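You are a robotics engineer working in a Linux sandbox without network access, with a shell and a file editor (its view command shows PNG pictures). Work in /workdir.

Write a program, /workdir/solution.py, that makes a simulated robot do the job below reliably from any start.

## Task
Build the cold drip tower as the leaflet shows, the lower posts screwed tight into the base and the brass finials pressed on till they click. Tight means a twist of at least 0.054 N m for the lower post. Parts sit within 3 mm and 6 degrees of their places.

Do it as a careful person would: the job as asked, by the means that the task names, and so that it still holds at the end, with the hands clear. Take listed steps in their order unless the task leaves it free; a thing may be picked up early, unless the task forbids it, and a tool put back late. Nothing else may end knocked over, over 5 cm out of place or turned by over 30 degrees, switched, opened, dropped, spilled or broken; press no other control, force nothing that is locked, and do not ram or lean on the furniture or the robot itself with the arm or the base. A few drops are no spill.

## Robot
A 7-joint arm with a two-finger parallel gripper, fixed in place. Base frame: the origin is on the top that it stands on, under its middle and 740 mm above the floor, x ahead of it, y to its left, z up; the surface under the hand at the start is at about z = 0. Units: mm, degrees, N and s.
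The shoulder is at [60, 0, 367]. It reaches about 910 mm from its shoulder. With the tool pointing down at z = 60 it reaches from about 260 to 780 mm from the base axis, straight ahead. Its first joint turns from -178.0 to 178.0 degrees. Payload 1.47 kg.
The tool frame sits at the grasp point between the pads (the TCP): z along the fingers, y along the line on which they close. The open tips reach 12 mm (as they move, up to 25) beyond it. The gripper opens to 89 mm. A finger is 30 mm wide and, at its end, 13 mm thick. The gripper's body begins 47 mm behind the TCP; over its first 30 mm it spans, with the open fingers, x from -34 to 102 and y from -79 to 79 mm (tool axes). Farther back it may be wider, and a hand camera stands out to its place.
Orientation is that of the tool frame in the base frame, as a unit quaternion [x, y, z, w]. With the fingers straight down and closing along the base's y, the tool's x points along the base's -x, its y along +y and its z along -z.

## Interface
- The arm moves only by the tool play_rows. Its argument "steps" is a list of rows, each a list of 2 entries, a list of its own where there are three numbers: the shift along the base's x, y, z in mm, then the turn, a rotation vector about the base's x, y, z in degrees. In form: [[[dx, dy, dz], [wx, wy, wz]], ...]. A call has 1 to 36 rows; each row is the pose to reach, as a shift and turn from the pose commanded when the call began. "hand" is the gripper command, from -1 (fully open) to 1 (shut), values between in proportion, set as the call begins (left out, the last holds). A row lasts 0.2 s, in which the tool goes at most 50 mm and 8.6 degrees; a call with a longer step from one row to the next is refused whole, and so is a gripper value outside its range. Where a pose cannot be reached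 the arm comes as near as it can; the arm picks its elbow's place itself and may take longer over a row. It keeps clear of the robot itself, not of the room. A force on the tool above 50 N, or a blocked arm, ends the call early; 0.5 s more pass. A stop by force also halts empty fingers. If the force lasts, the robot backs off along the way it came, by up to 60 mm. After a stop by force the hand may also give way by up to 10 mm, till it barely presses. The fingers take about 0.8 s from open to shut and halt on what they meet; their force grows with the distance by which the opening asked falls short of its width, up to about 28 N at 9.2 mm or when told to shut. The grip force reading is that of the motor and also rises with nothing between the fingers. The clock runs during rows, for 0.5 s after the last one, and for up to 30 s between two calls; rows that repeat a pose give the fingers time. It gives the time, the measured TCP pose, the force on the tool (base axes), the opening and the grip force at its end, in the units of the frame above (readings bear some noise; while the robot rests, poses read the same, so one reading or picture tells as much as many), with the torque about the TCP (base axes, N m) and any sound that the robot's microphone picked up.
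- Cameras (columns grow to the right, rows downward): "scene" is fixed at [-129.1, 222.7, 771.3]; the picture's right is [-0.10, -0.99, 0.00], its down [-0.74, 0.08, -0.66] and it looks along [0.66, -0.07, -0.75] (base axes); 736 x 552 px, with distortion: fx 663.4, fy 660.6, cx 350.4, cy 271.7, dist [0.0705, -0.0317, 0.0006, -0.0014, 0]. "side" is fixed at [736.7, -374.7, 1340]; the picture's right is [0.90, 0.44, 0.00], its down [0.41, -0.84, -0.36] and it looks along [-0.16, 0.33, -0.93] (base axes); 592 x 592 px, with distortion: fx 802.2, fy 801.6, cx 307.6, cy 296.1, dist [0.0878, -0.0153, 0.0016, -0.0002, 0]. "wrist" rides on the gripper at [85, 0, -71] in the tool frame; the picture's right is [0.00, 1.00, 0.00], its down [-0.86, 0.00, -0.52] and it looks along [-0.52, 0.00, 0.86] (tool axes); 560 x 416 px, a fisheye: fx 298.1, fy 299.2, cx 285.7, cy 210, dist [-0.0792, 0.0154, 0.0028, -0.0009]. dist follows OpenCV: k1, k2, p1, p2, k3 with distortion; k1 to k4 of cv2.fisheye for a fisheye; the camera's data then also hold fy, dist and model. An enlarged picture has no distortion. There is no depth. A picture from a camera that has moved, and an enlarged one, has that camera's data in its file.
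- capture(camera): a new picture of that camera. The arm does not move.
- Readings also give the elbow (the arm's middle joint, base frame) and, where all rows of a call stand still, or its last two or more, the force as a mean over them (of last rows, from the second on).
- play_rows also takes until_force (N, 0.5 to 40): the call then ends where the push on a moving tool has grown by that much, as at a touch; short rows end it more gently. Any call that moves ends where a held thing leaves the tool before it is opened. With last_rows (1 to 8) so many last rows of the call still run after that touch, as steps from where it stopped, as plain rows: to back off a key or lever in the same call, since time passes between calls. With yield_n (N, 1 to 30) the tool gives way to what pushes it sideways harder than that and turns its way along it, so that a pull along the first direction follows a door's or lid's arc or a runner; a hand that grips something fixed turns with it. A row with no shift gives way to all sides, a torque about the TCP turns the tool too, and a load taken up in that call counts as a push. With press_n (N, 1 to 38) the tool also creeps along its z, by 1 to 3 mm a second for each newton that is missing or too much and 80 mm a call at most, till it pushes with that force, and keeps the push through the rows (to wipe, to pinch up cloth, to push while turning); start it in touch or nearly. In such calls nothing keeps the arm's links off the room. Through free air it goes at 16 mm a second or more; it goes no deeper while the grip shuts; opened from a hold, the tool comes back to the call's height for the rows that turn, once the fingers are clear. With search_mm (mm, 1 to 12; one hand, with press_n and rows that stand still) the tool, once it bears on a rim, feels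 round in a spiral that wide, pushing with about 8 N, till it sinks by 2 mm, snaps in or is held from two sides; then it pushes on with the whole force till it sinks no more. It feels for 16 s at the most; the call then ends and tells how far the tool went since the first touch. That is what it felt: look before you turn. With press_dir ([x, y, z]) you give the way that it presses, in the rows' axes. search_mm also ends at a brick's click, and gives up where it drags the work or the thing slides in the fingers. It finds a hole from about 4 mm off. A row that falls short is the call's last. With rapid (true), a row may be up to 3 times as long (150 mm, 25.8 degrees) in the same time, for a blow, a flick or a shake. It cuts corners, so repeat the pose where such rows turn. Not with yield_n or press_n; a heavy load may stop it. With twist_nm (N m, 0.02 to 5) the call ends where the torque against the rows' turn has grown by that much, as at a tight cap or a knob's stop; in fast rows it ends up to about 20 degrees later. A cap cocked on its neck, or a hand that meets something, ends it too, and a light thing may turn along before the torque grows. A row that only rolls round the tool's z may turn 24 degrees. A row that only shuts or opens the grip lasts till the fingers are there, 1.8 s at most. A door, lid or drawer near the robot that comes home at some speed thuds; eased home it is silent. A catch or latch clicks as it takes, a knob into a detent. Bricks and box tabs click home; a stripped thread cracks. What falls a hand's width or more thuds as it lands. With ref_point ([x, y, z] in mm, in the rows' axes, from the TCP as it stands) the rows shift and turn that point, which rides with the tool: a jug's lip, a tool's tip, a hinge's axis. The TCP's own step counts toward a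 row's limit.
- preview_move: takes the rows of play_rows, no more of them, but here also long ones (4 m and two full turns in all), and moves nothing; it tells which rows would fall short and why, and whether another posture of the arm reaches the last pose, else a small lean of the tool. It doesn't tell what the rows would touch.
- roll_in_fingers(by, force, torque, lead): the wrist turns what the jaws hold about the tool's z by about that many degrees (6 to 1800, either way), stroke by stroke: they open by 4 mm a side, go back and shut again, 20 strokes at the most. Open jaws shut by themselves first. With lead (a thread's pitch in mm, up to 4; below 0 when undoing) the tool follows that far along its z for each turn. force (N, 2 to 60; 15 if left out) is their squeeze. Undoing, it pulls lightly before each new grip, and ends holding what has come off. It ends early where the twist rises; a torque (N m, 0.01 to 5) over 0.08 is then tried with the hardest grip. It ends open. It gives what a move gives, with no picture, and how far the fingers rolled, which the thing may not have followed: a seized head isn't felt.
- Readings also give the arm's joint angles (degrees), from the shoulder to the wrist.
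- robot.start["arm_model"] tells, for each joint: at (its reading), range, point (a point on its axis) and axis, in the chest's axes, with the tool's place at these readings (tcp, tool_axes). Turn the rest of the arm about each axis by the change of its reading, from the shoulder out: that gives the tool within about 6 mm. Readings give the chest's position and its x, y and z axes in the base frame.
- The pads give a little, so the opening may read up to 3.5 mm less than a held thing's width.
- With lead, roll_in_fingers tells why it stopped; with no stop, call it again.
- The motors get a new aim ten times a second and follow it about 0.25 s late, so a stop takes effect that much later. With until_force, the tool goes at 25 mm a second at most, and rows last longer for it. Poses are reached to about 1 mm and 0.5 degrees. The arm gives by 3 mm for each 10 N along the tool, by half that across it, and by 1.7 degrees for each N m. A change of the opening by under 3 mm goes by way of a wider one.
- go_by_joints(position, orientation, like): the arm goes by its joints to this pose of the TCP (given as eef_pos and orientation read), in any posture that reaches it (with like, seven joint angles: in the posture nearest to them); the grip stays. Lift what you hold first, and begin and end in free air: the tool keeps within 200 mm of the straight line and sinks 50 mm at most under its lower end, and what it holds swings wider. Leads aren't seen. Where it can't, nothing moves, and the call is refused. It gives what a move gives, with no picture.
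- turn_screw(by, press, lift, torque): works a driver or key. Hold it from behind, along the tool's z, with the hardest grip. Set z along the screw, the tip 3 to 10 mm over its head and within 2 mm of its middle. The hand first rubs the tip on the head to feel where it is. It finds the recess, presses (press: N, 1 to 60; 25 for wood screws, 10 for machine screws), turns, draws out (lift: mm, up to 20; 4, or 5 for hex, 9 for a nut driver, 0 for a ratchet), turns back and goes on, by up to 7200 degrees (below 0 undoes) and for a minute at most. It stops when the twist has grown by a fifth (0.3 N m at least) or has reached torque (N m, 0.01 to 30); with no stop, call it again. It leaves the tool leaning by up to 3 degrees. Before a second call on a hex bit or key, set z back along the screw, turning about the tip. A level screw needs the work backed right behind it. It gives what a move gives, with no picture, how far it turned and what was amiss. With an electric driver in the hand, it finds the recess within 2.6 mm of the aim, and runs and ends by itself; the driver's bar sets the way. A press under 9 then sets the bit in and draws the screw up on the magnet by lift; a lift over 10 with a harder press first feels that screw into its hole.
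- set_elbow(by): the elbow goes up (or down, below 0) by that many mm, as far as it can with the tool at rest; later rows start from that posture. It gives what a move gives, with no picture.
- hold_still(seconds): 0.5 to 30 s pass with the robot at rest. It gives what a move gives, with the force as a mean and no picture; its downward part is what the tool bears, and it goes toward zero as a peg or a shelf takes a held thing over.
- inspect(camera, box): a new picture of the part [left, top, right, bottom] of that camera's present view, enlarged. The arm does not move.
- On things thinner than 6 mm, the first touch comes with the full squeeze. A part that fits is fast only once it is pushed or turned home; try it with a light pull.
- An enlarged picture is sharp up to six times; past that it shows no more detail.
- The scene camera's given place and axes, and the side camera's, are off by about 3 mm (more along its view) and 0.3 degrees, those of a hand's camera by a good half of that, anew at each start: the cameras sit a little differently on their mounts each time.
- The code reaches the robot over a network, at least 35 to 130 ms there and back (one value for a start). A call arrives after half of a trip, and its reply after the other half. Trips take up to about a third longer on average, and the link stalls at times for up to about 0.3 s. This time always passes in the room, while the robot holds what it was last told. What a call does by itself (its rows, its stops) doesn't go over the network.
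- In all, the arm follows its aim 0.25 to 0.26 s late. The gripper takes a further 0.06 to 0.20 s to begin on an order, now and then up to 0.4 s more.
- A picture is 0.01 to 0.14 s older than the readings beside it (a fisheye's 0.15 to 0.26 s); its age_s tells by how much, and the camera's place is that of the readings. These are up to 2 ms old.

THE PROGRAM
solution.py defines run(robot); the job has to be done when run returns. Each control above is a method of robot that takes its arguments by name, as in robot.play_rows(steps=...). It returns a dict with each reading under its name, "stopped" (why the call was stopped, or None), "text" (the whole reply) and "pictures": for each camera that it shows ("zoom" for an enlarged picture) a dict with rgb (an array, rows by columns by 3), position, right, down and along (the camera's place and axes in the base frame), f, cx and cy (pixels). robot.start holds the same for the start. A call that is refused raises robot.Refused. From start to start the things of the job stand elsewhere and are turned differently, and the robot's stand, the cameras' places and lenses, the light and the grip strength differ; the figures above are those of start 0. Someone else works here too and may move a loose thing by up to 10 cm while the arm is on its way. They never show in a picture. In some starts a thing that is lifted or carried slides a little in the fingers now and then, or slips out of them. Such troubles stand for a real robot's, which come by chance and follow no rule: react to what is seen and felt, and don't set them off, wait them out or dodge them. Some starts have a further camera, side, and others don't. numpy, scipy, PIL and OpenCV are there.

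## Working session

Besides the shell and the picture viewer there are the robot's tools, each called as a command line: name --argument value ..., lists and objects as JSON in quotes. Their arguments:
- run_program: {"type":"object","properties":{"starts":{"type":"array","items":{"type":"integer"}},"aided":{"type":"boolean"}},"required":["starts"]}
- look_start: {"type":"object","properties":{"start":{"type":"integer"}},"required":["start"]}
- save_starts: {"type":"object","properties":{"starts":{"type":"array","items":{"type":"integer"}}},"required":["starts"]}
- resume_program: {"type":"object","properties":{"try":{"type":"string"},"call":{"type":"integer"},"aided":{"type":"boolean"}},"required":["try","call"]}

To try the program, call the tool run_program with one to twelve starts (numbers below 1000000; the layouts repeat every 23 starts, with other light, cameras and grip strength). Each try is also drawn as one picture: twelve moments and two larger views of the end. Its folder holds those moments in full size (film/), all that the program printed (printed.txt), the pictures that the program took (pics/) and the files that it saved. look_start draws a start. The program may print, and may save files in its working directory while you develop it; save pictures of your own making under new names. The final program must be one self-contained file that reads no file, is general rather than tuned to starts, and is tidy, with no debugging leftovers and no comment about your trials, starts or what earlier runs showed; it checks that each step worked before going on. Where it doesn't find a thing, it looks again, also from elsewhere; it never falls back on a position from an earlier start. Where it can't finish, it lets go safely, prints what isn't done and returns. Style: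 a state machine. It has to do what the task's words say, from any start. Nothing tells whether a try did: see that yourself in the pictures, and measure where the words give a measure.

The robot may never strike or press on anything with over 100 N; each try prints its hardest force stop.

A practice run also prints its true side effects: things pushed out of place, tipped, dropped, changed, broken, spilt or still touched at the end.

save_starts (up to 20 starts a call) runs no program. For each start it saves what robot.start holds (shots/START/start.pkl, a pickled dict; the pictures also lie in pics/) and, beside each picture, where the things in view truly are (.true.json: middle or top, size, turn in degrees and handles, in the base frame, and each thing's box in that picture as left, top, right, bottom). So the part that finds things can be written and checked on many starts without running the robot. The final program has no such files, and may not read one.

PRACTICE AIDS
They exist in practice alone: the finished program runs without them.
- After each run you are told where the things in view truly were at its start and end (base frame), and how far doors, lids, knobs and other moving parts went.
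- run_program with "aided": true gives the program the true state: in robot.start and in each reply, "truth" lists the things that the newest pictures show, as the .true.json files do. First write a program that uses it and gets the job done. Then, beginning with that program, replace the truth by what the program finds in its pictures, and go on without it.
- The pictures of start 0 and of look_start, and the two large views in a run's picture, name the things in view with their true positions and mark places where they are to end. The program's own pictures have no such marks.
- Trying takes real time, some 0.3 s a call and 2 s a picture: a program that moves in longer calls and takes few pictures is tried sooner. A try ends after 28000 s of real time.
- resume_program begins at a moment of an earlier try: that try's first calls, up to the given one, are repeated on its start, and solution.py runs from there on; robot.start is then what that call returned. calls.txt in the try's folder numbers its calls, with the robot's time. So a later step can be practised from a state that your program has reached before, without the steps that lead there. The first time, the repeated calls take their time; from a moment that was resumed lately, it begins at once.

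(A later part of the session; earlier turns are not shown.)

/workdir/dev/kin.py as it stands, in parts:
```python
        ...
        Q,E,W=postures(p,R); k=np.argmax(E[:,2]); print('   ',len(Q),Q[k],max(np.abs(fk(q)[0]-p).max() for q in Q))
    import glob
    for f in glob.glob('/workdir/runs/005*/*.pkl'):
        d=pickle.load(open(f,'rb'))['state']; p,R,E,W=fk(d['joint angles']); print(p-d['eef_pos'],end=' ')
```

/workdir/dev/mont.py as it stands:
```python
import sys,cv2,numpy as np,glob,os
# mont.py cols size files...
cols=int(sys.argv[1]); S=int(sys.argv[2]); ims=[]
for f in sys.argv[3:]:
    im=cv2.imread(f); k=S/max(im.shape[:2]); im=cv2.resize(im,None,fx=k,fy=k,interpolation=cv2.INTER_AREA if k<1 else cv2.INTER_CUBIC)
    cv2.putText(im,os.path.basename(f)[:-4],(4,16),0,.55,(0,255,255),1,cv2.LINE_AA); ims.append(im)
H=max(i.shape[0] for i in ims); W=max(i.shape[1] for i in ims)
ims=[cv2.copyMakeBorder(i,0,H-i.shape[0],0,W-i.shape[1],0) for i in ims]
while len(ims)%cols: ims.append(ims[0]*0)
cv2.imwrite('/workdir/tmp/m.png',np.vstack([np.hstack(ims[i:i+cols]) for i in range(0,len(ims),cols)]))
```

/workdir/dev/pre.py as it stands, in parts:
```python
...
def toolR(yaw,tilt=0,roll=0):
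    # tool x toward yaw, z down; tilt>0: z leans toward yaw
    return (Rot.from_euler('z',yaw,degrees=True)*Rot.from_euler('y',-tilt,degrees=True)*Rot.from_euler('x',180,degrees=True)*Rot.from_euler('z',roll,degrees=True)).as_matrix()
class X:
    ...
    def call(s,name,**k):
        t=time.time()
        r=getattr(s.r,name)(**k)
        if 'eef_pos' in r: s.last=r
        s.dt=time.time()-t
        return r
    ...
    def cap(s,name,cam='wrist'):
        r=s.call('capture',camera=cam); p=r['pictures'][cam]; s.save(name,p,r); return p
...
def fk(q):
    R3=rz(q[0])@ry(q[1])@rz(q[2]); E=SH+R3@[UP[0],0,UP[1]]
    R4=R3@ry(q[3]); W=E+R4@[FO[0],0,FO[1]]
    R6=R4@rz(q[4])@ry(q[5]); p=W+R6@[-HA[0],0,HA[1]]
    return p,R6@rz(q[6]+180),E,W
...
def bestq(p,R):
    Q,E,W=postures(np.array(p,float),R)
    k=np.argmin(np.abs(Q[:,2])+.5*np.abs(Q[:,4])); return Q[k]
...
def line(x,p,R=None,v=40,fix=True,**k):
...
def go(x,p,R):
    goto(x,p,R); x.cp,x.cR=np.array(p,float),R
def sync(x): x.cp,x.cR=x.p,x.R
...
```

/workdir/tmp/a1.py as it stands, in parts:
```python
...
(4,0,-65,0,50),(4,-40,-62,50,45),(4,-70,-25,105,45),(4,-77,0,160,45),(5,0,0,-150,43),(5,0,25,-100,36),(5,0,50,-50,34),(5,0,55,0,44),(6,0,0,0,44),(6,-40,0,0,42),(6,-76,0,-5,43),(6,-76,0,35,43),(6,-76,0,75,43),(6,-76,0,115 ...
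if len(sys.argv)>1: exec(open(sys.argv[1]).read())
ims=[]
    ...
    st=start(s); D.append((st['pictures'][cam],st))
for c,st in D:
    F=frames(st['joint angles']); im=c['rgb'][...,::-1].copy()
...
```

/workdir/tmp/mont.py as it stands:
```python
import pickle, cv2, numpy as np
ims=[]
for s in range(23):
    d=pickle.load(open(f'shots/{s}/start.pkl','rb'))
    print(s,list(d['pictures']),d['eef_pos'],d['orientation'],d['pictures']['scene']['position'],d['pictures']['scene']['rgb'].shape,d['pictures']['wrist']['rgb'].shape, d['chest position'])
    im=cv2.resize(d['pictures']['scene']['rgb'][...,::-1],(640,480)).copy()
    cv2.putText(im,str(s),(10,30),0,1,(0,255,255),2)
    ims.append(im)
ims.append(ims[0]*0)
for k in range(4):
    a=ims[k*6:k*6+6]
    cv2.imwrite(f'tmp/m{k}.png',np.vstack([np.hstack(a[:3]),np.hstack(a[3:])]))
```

View /workdir/tmp/m.png

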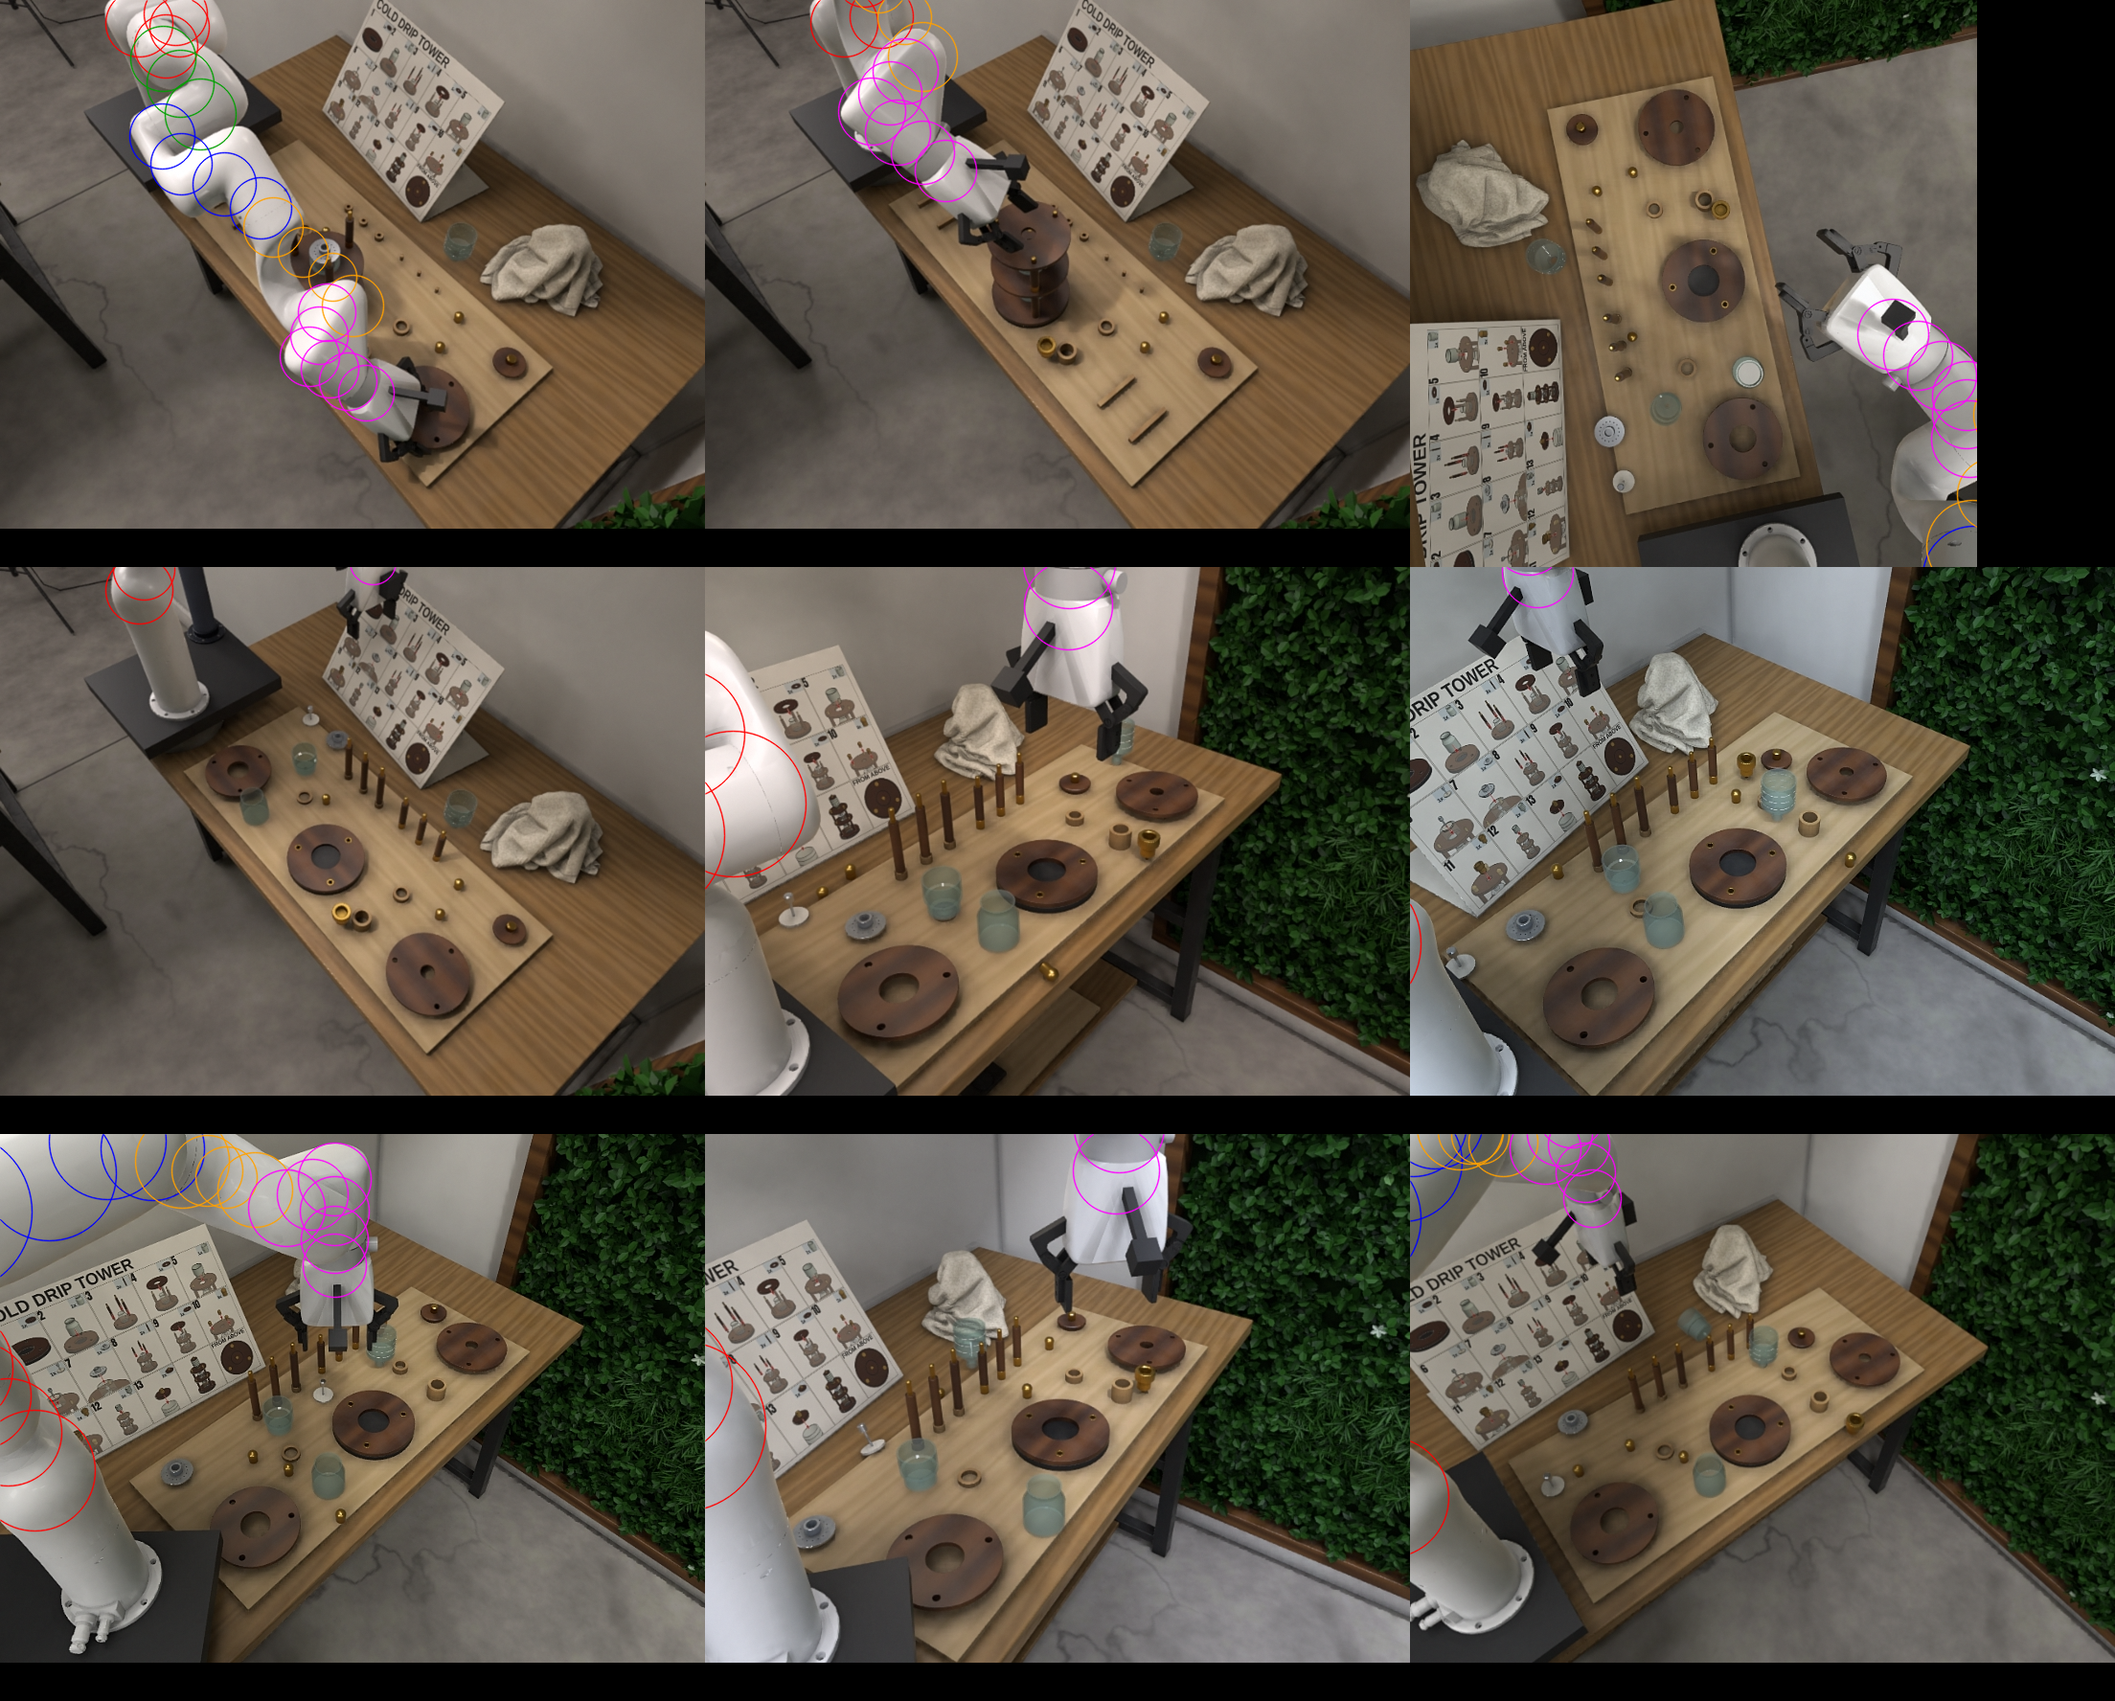

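```bash
cd /workdir; cat > tmp/k1.py <<'E'
import sys; sys.path.insert(0,'/workdir/dev')
from kin0 import *
np.set_printoptions(precision=1,suppress=True)
def jac(q):
    p,R,_,_=fk(q); J=np.zeros((6,7))
    for i in range(7):
        p2,R2,_,_=fk(q+1e-3*np.eye(7)[i]); J[:3,i]=(p2-p)/1e-3; J[3:,i]=Rot.from_matrix(R2@R.T).as_rotvec(degrees=True)/1e-3
    return p,R,J
def track(q,pts,w=np.ones(7)):
    q=np.array(q,float); R0=fk(q)[1]
    for P in pts:
        a=fk(q)[0]
        for u in np.linspace(0,1,30)[1:]:
            for _ in range(2):
                p,R,J=jac(q); e=np.r_[a+(np.array(P)-a)*u-p,Rot.from_matrix(R0@R.T).as_rotvec(degrees=True)]
                q=q+w*(np.linalg.pinv(J*w)@e)
    return q
print(track([42.9,13.4,-12.6,144.5,7.2,22.6,24.2],[(405,193,230),(540,79,230),(540,79,130)]),[30.5,23.3,-21.0,124.4,14.3,34.5,-0.6])
q=[-12.7,75.8,13.6,55.4,49.9,25.4,-89.4]
print(track(q,[(850,-25,305)]),[-11.3,47.7,6.5,65.8,41.4,39.4,-69.5]); print(track(q,[(850,-25,305),(560.5,-15.4,297.2)]),[-21.0,-4.9,11.9,138.2,72.5,32.5,-102.9])
print(track([-5.2,68.5,3.4,79.8,-2.4,-13.4,-2.4],[(826,-30,314)]),[-6.5,36.2,4.8,89.8,-1.8,9.0,-2.0])
print(track([6.9,14.8,-4.4,125.7,1.9,39.7,1.3],[(537,20.4,225.8)]),[6.9,9.1,-4.6,123.7,1.1,47.3,1.7])
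E
python3 tmp/k1.py
cat > dev/t1.py <<'E'
def run(robot):
    x=X(robot); sync(x); x.E=[]
    d=x.p.copy(); d[2]=330; line(x,d)
    for i,(p,R) in enumerate([([780,0,170],toolR(0,55)),([760,60,170],toolR(40,45)),([700,-100,170],toolR(-50,45)),([560,-150,170],toolR(-15,0)),([800,-200,200],toolR(-15,55,90))]):
        go(x,p,R); x.call('hold_still',seconds=.5); print(x.last['joint angles']); x.cap('a%d'%i,'scene'); x.cap('b%d'%i,'side')
    go(x,[500,-50,250],toolR(0)); L=[x.last['joint angles']]
    for p,R in (([650,100,250],toolR(40,20)),([350,150,250],toolR(70,-10)),([450,-100,200],toolR(-40,30)),([750,0,200],toolR(0,10)),([500,-50,250],toolR(0))):
        line(x,p,R); L.append((p,R,x.last['joint angles']))
    pickle.dump(L,open('L.pkl','wb'))
    line(x,[500,-50,200],until_force=3); print(x.last['text'],x.last.keys())
    print(robot.preview_move(steps=[[[100,0,0],[0,0,0]]]))
E
cat dev/pre.py dev/t1.py > solution.py
```

```text
[ 30.   23.2 -20.5 124.6  13.9  34.3  -0.3] [30.5, 23.3, -21.0, 124.4, 14.3, 34.5, -0.6]
[-10.4  47.6   5.   65.9  43.   39.6 -70.4] [-11.3, 47.7, 6.5, 65.8, 41.4, 39.4, -69.5]
[ -21.5   -5.    12.5  138.3   73.    32.4 -103.5] [-21.0, -4.9, 11.9, 138.2, 72.5, 32.5, -102.9]
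[-6.5 36.3  4.9 89.8 -1.7  8.8 -1.8] [-6.5, 36.2, 4.8, 89.8, -1.8, 9.0, -2.0]
[  7.    9.1  -4.7 123.7   1.1  47.4   1.7] [6.9, 9.1, -4.6, 123.7, 1.1, 47.3, 1.7]
```

run_program --starts '[21]' --aided true

```text
start 21: the program crashed; ended at 6 s after 6 calls; force stops 0; side effects: none; picture: runs/020_start21/film.png
truly, at the start (base frame, mm): upper post middle [575.0, 193.0, 62.0], turned 0.0 degrees; upper post middle [625.0, 193.0, 62.0], turned 0.0 degrees; upper post middle [675.0, 193.0, 62.0], turned 0.0 degrees; wide holed shelf middle [250.0, 11.0, 30.0], turned 0.0 degrees; narrow holed shelf middle [830.0, 11.0, 30.0], turned 0.0 degrees; small glass carafe middle [361.0, -22.0, 46.0], turned 0.0 degrees; grounds glass middle [330.0, 132.0, 44.0], turned -73.0 degrees; ceramic filter middle [218.0, 235.0, 34.0], turned 120.0 degrees; drip spreader middle [310.0, 241.0, 23.0], turned 97.0 degrees; brass drip valve middle [659.0, -38.0, 35.0], turned 106.0 degrees; water glass middle [638.0, 287.0, 43.0], turned -157.0 degrees; walnut tower lid middle [865.0, 184.0, 27.0], turned -94.0 degrees; lower post middle [405.0, 193.0, 76.0], turned 0.0 degrees; brass finial middle [766.0, 108.0, 24.0], turned -70.0 degrees; lower post middle [455.0, 193.0, 76.0], turned 0.0 degrees; brass finial middle [428.0, 112.0, 24.0], turned -57.0 degrees
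truly, at the end (base frame, mm): upper post middle [575.0, 193.0, 62.0], turned 0.0 degrees; upper post middle [625.0, 193.0, 62.0], turned 0.0 degrees; upper post middle [675.0, 193.0, 62.0], turned 0.0 degrees; wide holed shelf middle [250.0, 11.0, 30.0], turned 0.0 degrees; narrow holed shelf middle [830.0, 11.0, 30.0], turned 0.0 degrees; small glass carafe middle [361.0, -22.0, 46.0], turned 0.0 degrees; grounds glass middle [330.0, 132.0, 44.0], turned -73.0 degrees; ceramic filter middle [218.0, 235.0, 34.0], turned 120.0 degrees; drip spreader middle [310.0, 241.0, 23.0], turned 97.0 degrees; brass drip valve middle [659.0, -38.0, 35.0], turned 106.0 degrees; water glass middle [638.0, 287.0, 43.0], turned -157.0 degrees; walnut tower lid middle [865.0, 184.0, 27.0], turned -94.0 degrees; lower post middle [405.0, 193.0, 76.0], turned 0.0 degrees; brass finial middle [766.0, 108.0, 24.0], turned -70.0 degrees; lower post middle [455.0, 193.0, 76.0], turned 0.0 degrees; brass finial middle [428.0, 112.0, 24.0], turned -57.0 degrees
[-0.6, 48.4, 1.0, 105.6, 1.0, -29.1, -1.6]
Traceback (most recent call last):
  File "solution.py", line 168, in run
    go(x,p,R); x.call('hold_still',seconds=.5); print(x.last['joint angles']); x.cap('a%d'%i,'scene'); x.cap('b%d'%i,'side')
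    ~~^^^^^^^
  File "solution.py", line 134, in go
    goto(x,p,R); x.cp,x.cR=np.array(p,float),R
    ~~~~^^^^^^^
  File "solution.py", line 108, in goto
    q=bestq(p,R); x.joints(p,R,like=q); return q
                  ~~~~~~~~^^^^^^^^^^^^
  File "solution.py", line 37, in joints
    return s.call('go_by_joints',position=list(map(float,p)),orientation=list(Rot.from_matrix(R).as_quat()),**k)
           ~~~~~~^^^^^^^^^^^^^^^^^^^^^^^^^^^^^^^^^^^^^^^^^^^^^^^^^^^^^^^^^^^^^^^^^^^^^^^^^^^^^^^^^^^^^^^^^^^^^^^
  File "solution.py", line 19, in call
    r=getattr(s.r,name)(**k)
Refused: it found no way there; nothing moved
```

```bash
cd /workdir; python3 - <<'E'
s=open('dev/t1.py').read()
s=s.replace("        go(x,p,R); x.call('hold_still'","        go(x,[600,-50,330],toolR(0,10)); q0=np.array(x.last['joint angles']); q=bestq(p,R); P=np.array([fk(q0+(q-q0)*u)[0] for u in np.linspace(0,1,30)]); print('sink',P[:,2].min()-p[2],q)\n        try: go(x,p,R)\n        except Exception as e: print(e); continue\n        print(x.last['time_s']); x.call('hold_still'")
open('dev/t1.py','w').write(s)
E
cat dev/pre.py dev/t1.py > solution.py; python3 - <<'E'
import sys; sys.path.insert(0,'/workdir')
from solution import *
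q0=bestq([780,0,170],toolR(0,55)); q=bestq([760,60,170],toolR(40,45)); print(q0,q); print(np.array([fk(q0+(q-q0)*u)[0] for u in np.linspace(0,1,7)]))
E
```

```text
[  0.    48.32  -0.   105.53   0.   -28.86   0.  ] [ 171.89 -112.42   -6.28   49.09   35.56  -81.37  142.  ]
[[ 780.     -0.    170.  ]
 [ 711.42  319.17  646.61]
 [ 347.94  327.38 1031.62]
 [ 153.91  -41.76 1158.65]
 [ 369.8  -380.14  983.7 ]
 [ 718.83 -312.    597.51]
 [ 760.     60.    170.  ]]
```

run_program --starts '[21]' --aided true

```text
start 21: the program ran to its end; ended at 65 s after 34 calls; force stops 0; side effects: none; picture: runs/021_start21/film.png
truly, at the start (base frame, mm): upper post middle [575.0, 193.0, 62.0], turned 0.0 degrees; upper post middle [625.0, 193.0, 62.0], turned 0.0 degrees; upper post middle [675.0, 193.0, 62.0], turned 0.0 degrees; wide holed shelf middle [250.0, 11.0, 30.0], turned 0.0 degrees; narrow holed shelf middle [830.0, 11.0, 30.0], turned 0.0 degrees; small glass carafe middle [361.0, -22.0, 46.0], turned 0.0 degrees; grounds glass middle [330.0, 132.0, 44.0], turned -73.0 degrees; ceramic filter middle [218.0, 235.0, 34.0], turned 120.0 degrees; drip spreader middle [310.0, 241.0, 23.0], turned 97.0 degrees; brass drip valve middle [659.0, -38.0, 35.0], turned 106.0 degrees; water glass middle [638.0, 287.0, 43.0], turned -157.0 degrees; walnut tower lid middle [865.0, 184.0, 27.0], turned -94.0 degrees; lower post middle [405.0, 193.0, 76.0], turned 0.0 degrees; brass finial middle [766.0, 108.0, 24.0], turned -70.0 degrees; lower post middle [455.0, 193.0, 76.0], turned 0.0 degrees; brass finial middle [428.0, 112.0, 24.0], turned -57.0 degrees
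truly, at the end (base frame, mm): upper post middle [575.0, 193.0, 62.0], turned 0.0 degrees; upper post middle [625.0, 193.0, 62.0], turned 0.0 degrees; upper post middle [675.0, 193.0, 62.0], turned 0.0 degrees; wide holed shelf middle [250.0, 11.0, 30.0], turned 0.0 degrees; narrow holed shelf middle [830.0, 11.0, 30.0], turned 0.0 degrees; small glass carafe middle [361.0, -22.0, 46.0], turned 0.0 degrees; grounds glass middle [330.0, 132.0, 44.0], turned -73.0 degrees; ceramic filter middle [218.0, 235.0, 34.0], turned 120.0 degrees; drip spreader middle [310.0, 241.0, 23.0], turned 97.0 degrees; brass drip valve middle [659.0, -38.0, 35.0], turned 106.0 degrees; water glass middle [638.0, 287.0, 43.0], turned -157.0 degrees; walnut tower lid middle [865.0, 184.0, 27.0], turned -94.0 degrees; lower post middle [405.0, 193.0, 76.0], turned 0.0 degrees; brass finial middle [766.0, 108.0, 24.0], turned -70.0 degrees; lower post middle [455.0, 193.0, 76.0], turned 0.0 degrees; brass finial middle [428.0, 112.0, 24.0], turned -57.0 degrees
rque', 'opening', 'gripper_force', 'joint angles', 'elbow', "joints allow a turn about the tool's z of", 'chest position', 'chest axes', 'truth', 'pictures'])
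{'stopped': None, 'text': 'every row is in reach', 'every row is in reach': '', 'truth': [{'name': 'upper post', 'centre': [575.0, 193.0, 62.0], 'size': [15.0, 15.0, 100.0], 'yaw': 0.0, 'tilt': 0, 'foot_top_z': [12.0, 112.0]}, {'name': 'upper post', 'centre': [625.0, 193.0, 62.0], 'size': [15.0, 15.0, 100.0], 'yaw': 0.0, 'tilt': 0, 'foot_top_z': [12.0, 112.0]}, {'name': 'upper post', 'centre': [675.0, 193.0, 62.0], 'size': [15.0, 15.0, 100.0], 'yaw': 0.0, 'tilt': 0, 'foot_top_z': [12.0, 112.0]}, {'name': 'wide holed shelf', 'centre': [250.0, 11.0, 30.0], 'size': [142.0, 142.0, 8.0], 'yaw': 0.0, 'tilt': 0, 'foot_top_z': [26.0, 34.0]}, {'name': 'narrow holed shelf', 'centre': [830.0, 11.0, 30.0], 'size': [142.0, 142.0, 8.0], 'yaw': 0.0, 'tilt': 0, 'foot_top_z': [26.0, 34.0]}, {'name': 'small glass carafe', 'centre': [361.0, -22.0, 46.0], 'size': [56.0, 56.0, 68.0], 'yaw': 0.0, 'tilt': 0, 'foot_top_z': [12.0, 80.0]}, {'name': 'grounds glass', 'centre': [330.0, 132.0, 44.0], 'size': [54.0, 54.0, 63.0], 'yaw': -73.0, 'tilt': 0, 'foot_top_z': [12.0, 75.0]}, {'name': 'ceramic filter', 'centre': [218.0, 235.0, 34.0], 'size': [39.0, 39.0, 44.0], 'yaw': 120.0, 'tilt': 0, 'foot_top_z': [12.0, 56.0]}, {'name': 'drip spreader', 'centre': [310.0, 241.0, 23.0], 'size': [54.0, 54.0, 21.0], 'yaw': 97.0, 'tilt': 0, 'foot_top_z': [12.0, 33.0]}, {'name': 'brass drip valve', 'centre': [659.0, -38.0, 35.0], 'size': [34.0, 34.0, 46.0], 'yaw': 106.0, 'tilt': 0, 'foot_top_z': [12.0, 58.0]}, {'name': 'water glass', 'centre': [638.0, 287.0, 43.0], 'size': [58.0, 58.0, 86.0], 'yaw': -157.0, 'tilt': 0, 'foot_top_z': [0.0, 86.0]}, {'name': 'walnut tower lid', 'centre': [865.0, 184.0, 27.0], 'size': [58.0, 58.0, 29.0], 'yaw': -94.0, 'tilt': 0, 'foot_top_z': [12.0, 41.0]}, {'name': 'lower post', 'centre':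 [405.0, 193.0, 76.0], 'size': [15.0, 15.0, 123.0], 'yaw': 0.0, 'tilt': 0, 'foot_top_z': [14.0, 137.0]}, {'name': 'brass finial', 'centre': [766.0, 108.0, 24.0], 'size': [18.0, 18.0, 24.0], 'yaw': -70.0, 'tilt': 0, 'foot_top_z': [12.0, 36.0]}, {'name': 'lower post', 'centre': [455.0, 193.0, 76.0], 'size': [15.0, 15.0, 123.0], 'yaw': 0.0, 'tilt': 0, 'foot_top_z': [14.0, 137.0]}, {'name': 'brass finial', 'centre': [428.0, 112.0, 24.0], 'size': [18.0, 18.0, 24.0], 'yaw': -57.0, 'tilt': 0, 'foot_top_z': [12.0, 36.0]}], 'pictures': {}}
```

```bash
cd /workdir; head -c 2500 runs/021_start21/printed.txt; python3 - <<'E'
s=open('tmp/a1.py').read()
i=s.index('S=[');j=s.index('if len(sys')
s=s[:i]+'''S=[(2,0,0,0,62),(2,0,55,0,60),(2,0,50,70,52),(2,0,15,140,52),(3,-52,0,-110,52),(3,-35,45,-60,48),(3,0,45,0,50),(3,0,0,0,52),
(4,0,-60,0,50),(4,-40,-58,50,45),(4,-70,-20,105,45),(4,-77,0,160,45),(5,0,0,-150,43),(5,0,-28,-105,33),(5,0,-50,-55,30),(5,0,-45,0,42),(6,0,0,0,42),(6,0,35,0,42),(6,-40,30,-5,42),(6,-76,0,-5,43),(6,-76,0,35,43),(6,-76,0,75,43),(6,-76,0,115,43)]
'''+s[j:]
i=s.index('D=[');j=s.index('for c,st in D')
s=s[:i]+"import glob\nD=[(d['pic'],d['state']) for d in map(load,sorted(glob.glob('runs/021_start21/[ab]*.pkl'))[:9])]\n"+s[j:]
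open('tmp/a1.py','w').write(s)
E
python3 tmp/a1.py
```

```text
sink -2.2737367544323206e-13 [  0.    48.32  -0.   105.53   0.   -28.86   0.  ]
6.7
[0.8, 48.2, -1.0, 105.6, -0.2, -28.6, 0.9]
sink -4.547473508864641e-13 [ 171.89 -112.42   -6.28   49.09   35.56  -81.37  142.  ]
17.2
[170.4, -112.3, -10.1, 49.4, 38.5, -80.6, 143.6]
sink 4.263256414560601e-13 [  5.41  35.05 -10.52 105.3  -75.01  26.98 114.  ]
28.2
[7.5, 35.2, -13.1, 105.5, -73.5, 25.7, 113.2]
sink -8.526512829121202e-14 [-15.97  22.08  -0.77 115.79   0.43  42.14  -2.  ]
33.6
[-14.2, 22.2, -2.6, 115.7, 1.3, 42.3, -2.6]
sink 3.126388037344441e-13 [-15.33  50.36   0.19  94.22  -0.25 -19.58  90.  ]
38.7
[-15.4, 50.4, 0.1, 94.1, -1.1, -19.5, 90.9]
time_s: 65.1
eef_pos: [499.9, -50.6, 199.4]
orientation: [1.0, 0.001, 0.002, -0.001]
ft_force: [-0.6, -0.5, -0.7]
torque: [-0.03, 0.03, -0.01]
opening: 88.5
gripper_force: 0.0
joint angles: [-128.6, -11.3, 121.6, 132.7, 14.6, 42.1, -17.5]
elbow: [149.4, 36.9, 650.3]
joints allow a turn about the tool's z of: [220.0, -160.0]
chest position: [-0.1, -0.1, 366.8]
chest axes: [[1.0, 0.0, 0.0], [0.0, 1.0, 0.0], [0.0, 0.0, 1.0]] dict_keys(['stopped', 'text', 'time_s', 'eef_pos', 'orientation', 'ft_force', 'torque', 'opening', 'gripper_force', 'joint angles', 'elbow', "joints allow a turn about the tool's z of", 'chest position', 'chest axes', 'truth', 'pictures'])
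{'stopped': None, 'text': 'every row is in reach', 'every row is in reach': '', 'truth': [{'name': 'upper post', 'centre': [575.0, 193.0, 62.0], 'size': [15.0, 15.0, 100.0], 'yaw': 0.0, 'tilt': 0, 'foot_top_z': [12.0, 112.0]}, {'name': 'upper post', 'centre': [625.0, 193.0, 62.0], 'size': [15.0, 15.0, 100.0], 'yaw': 0.0, 'tilt': 0, 'foot_top_z': [12.0, 112.0]}, {'name': 'upper post', 'centre': [675.0, 193.0, 62.0], 'size': [15.0, 15.0, 100.0], 'yaw': 0.0, 'tilt': 0, 'foot_top_z': [12.0, 112.0]}, {'name': 'wide holed shelf', 'centre': [250.0, 11.0, 30.0], 'size': [142.0, 142.0, 8.0], 'yaw': 0.0, 'tilt': 0, 'foot_top_z': [26.0, 34.0]}, {'name': 'narrow holed shelf', 'centre': [830.0, 11.0, 30.0], 'size': [142.0, 142.0, 8.0], 'yaw': 0.0, 'tilt': 0, 'foot_top_z': [26.0, 34.0]}, {'name': 'small glass carafe', 'centre': [361.0, -22.0, 46.0], 'size': [56.0, 56.0, 68.0], 'yaw': 0.0, 'tilt': 0, 'foot_top_z': [12.0, 80.0]}, {'name': 'grounds glass', 'centre': [330.0, 132.0, 44.0], 'size': [54.0, 54.0, 63.0], 'yaw': -73.0, 'tilt': 0, 'foot_top_z': [12.0, 75.0]}, {'name': 'ceramic filter', 'centre': [218.0, 235.0, 34.0], 'size': [39.0, 39.0, 44.0], 'yaw': 120.0, 'tilt': 0, 'fo
```

View /workdir/tmp/m.png

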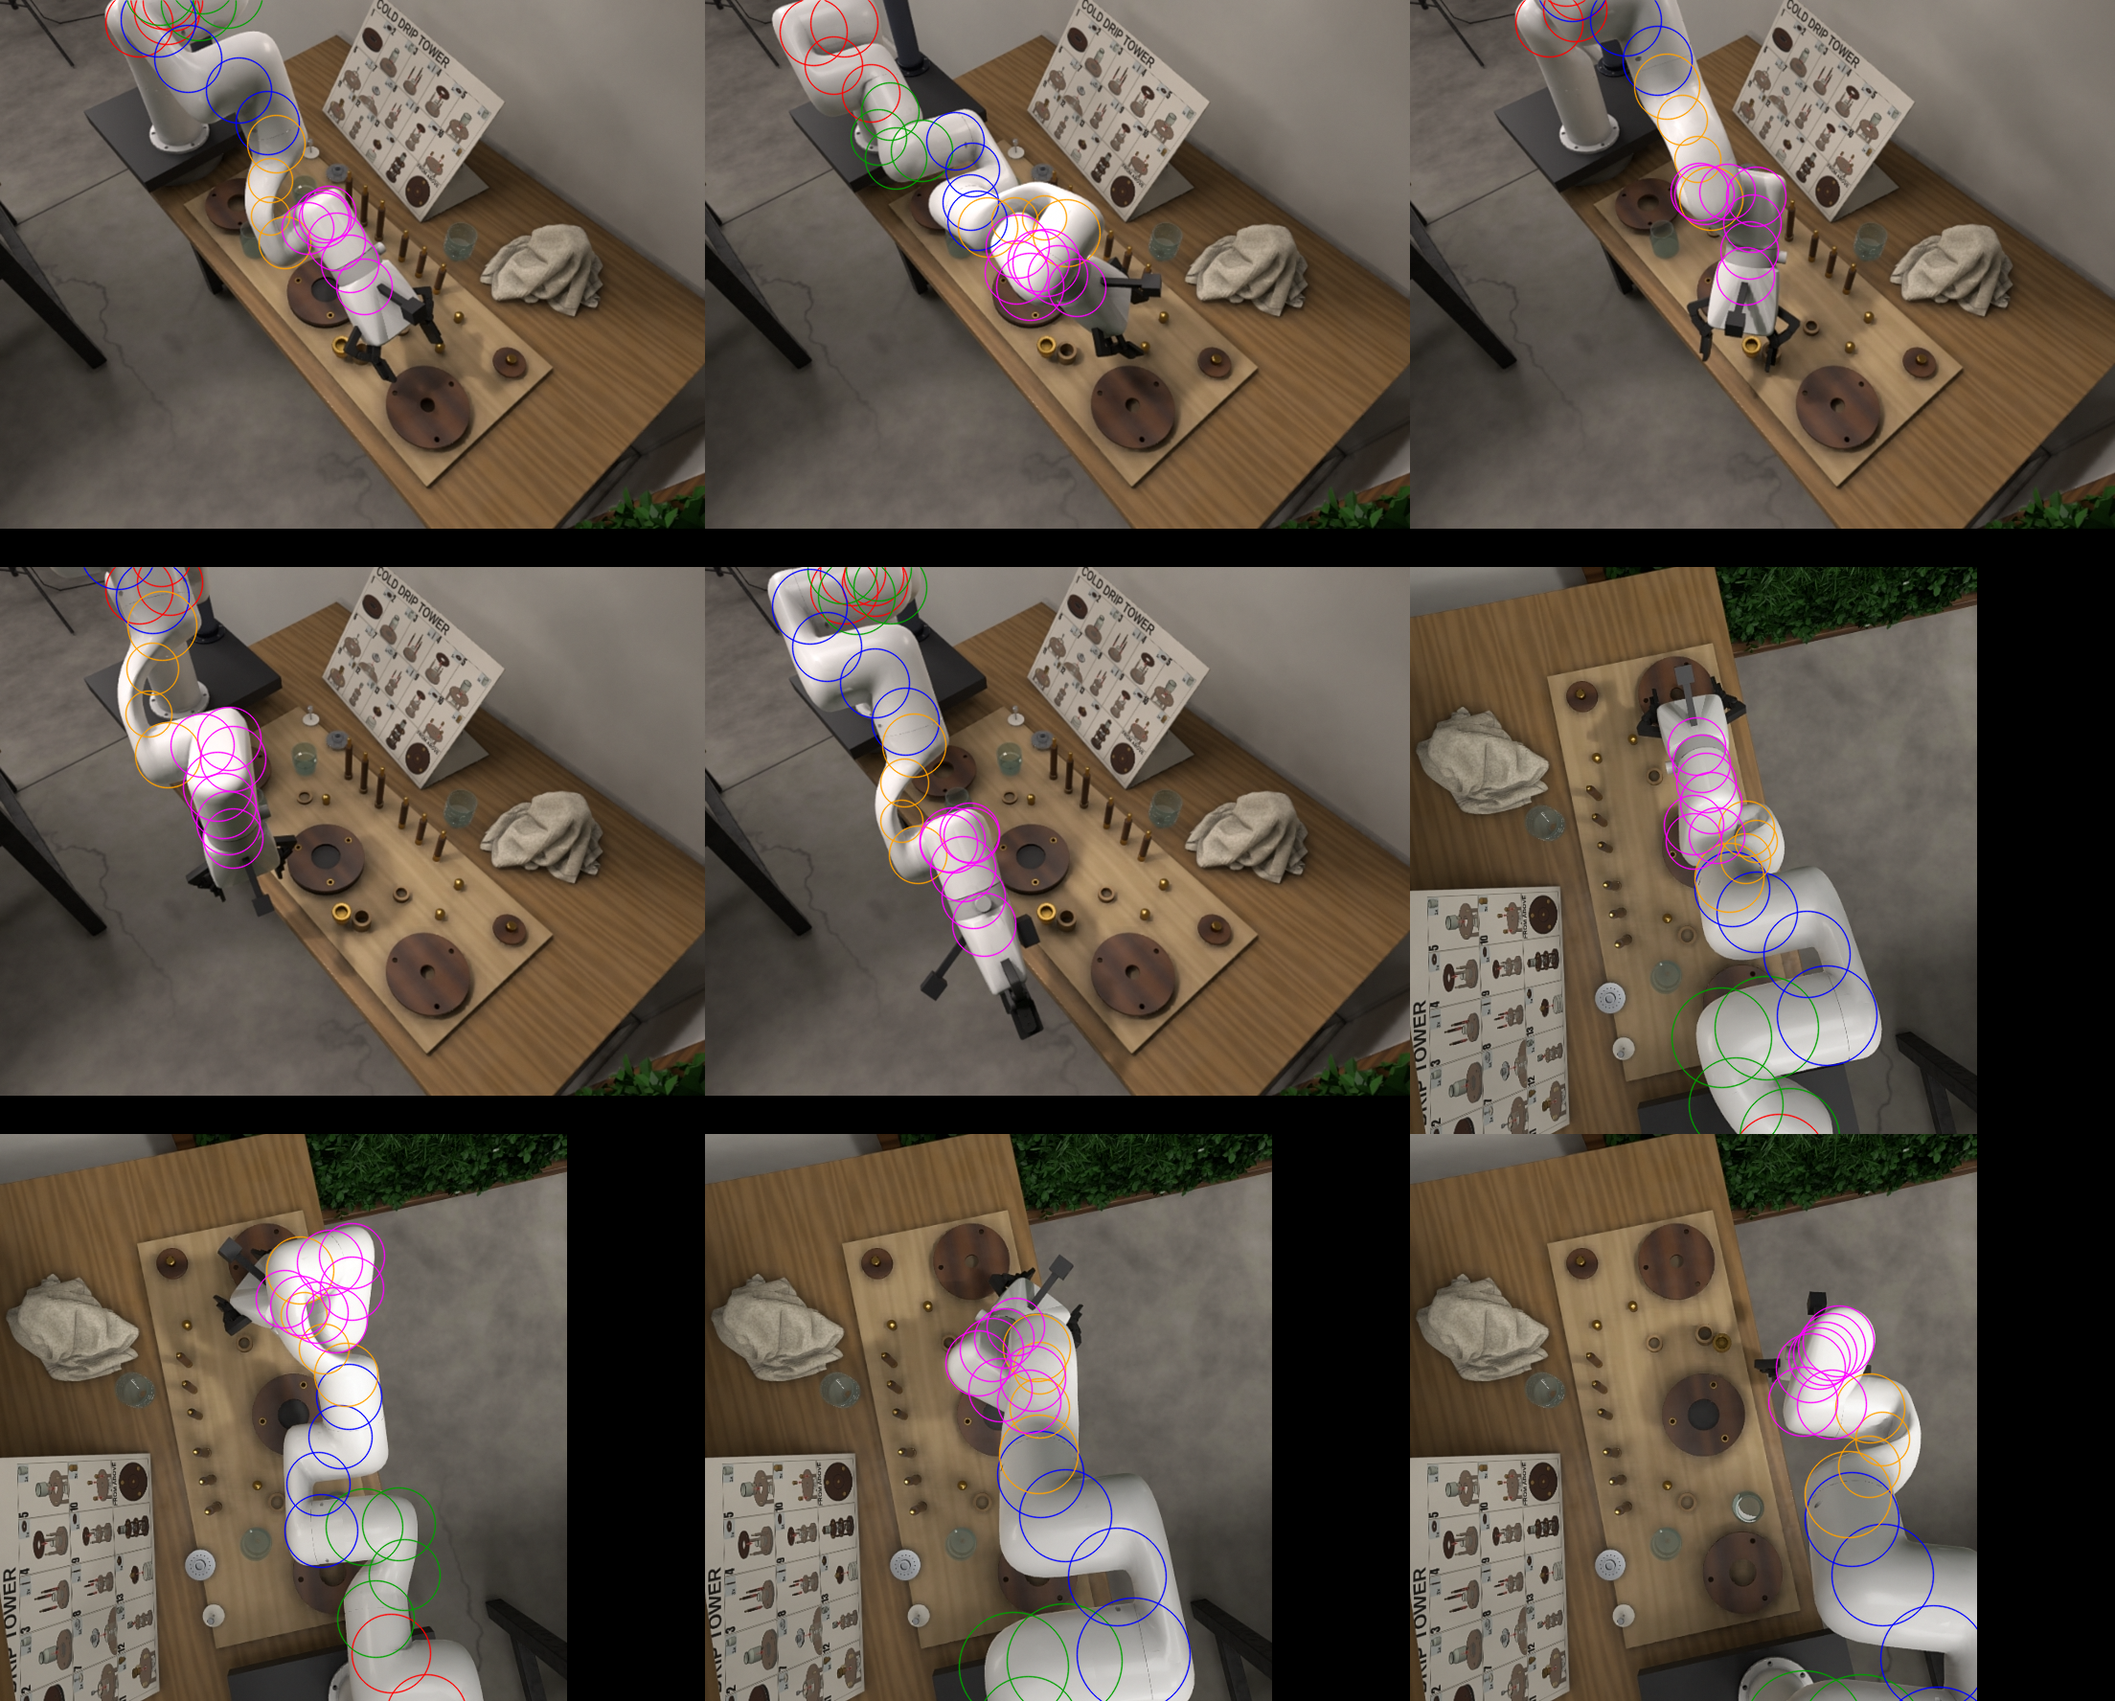

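```bash
cd /workdir; python3 dev/mont.py 7 300 $(for r in 009_start4 009_start17 010_start2 010_start9 010_start12 009_start20; do for n in first sv0 sv1 sv2 sv3 sv4 sv5; do echo runs/$r/$n.png; done; done)
```

```text
(no output)
```

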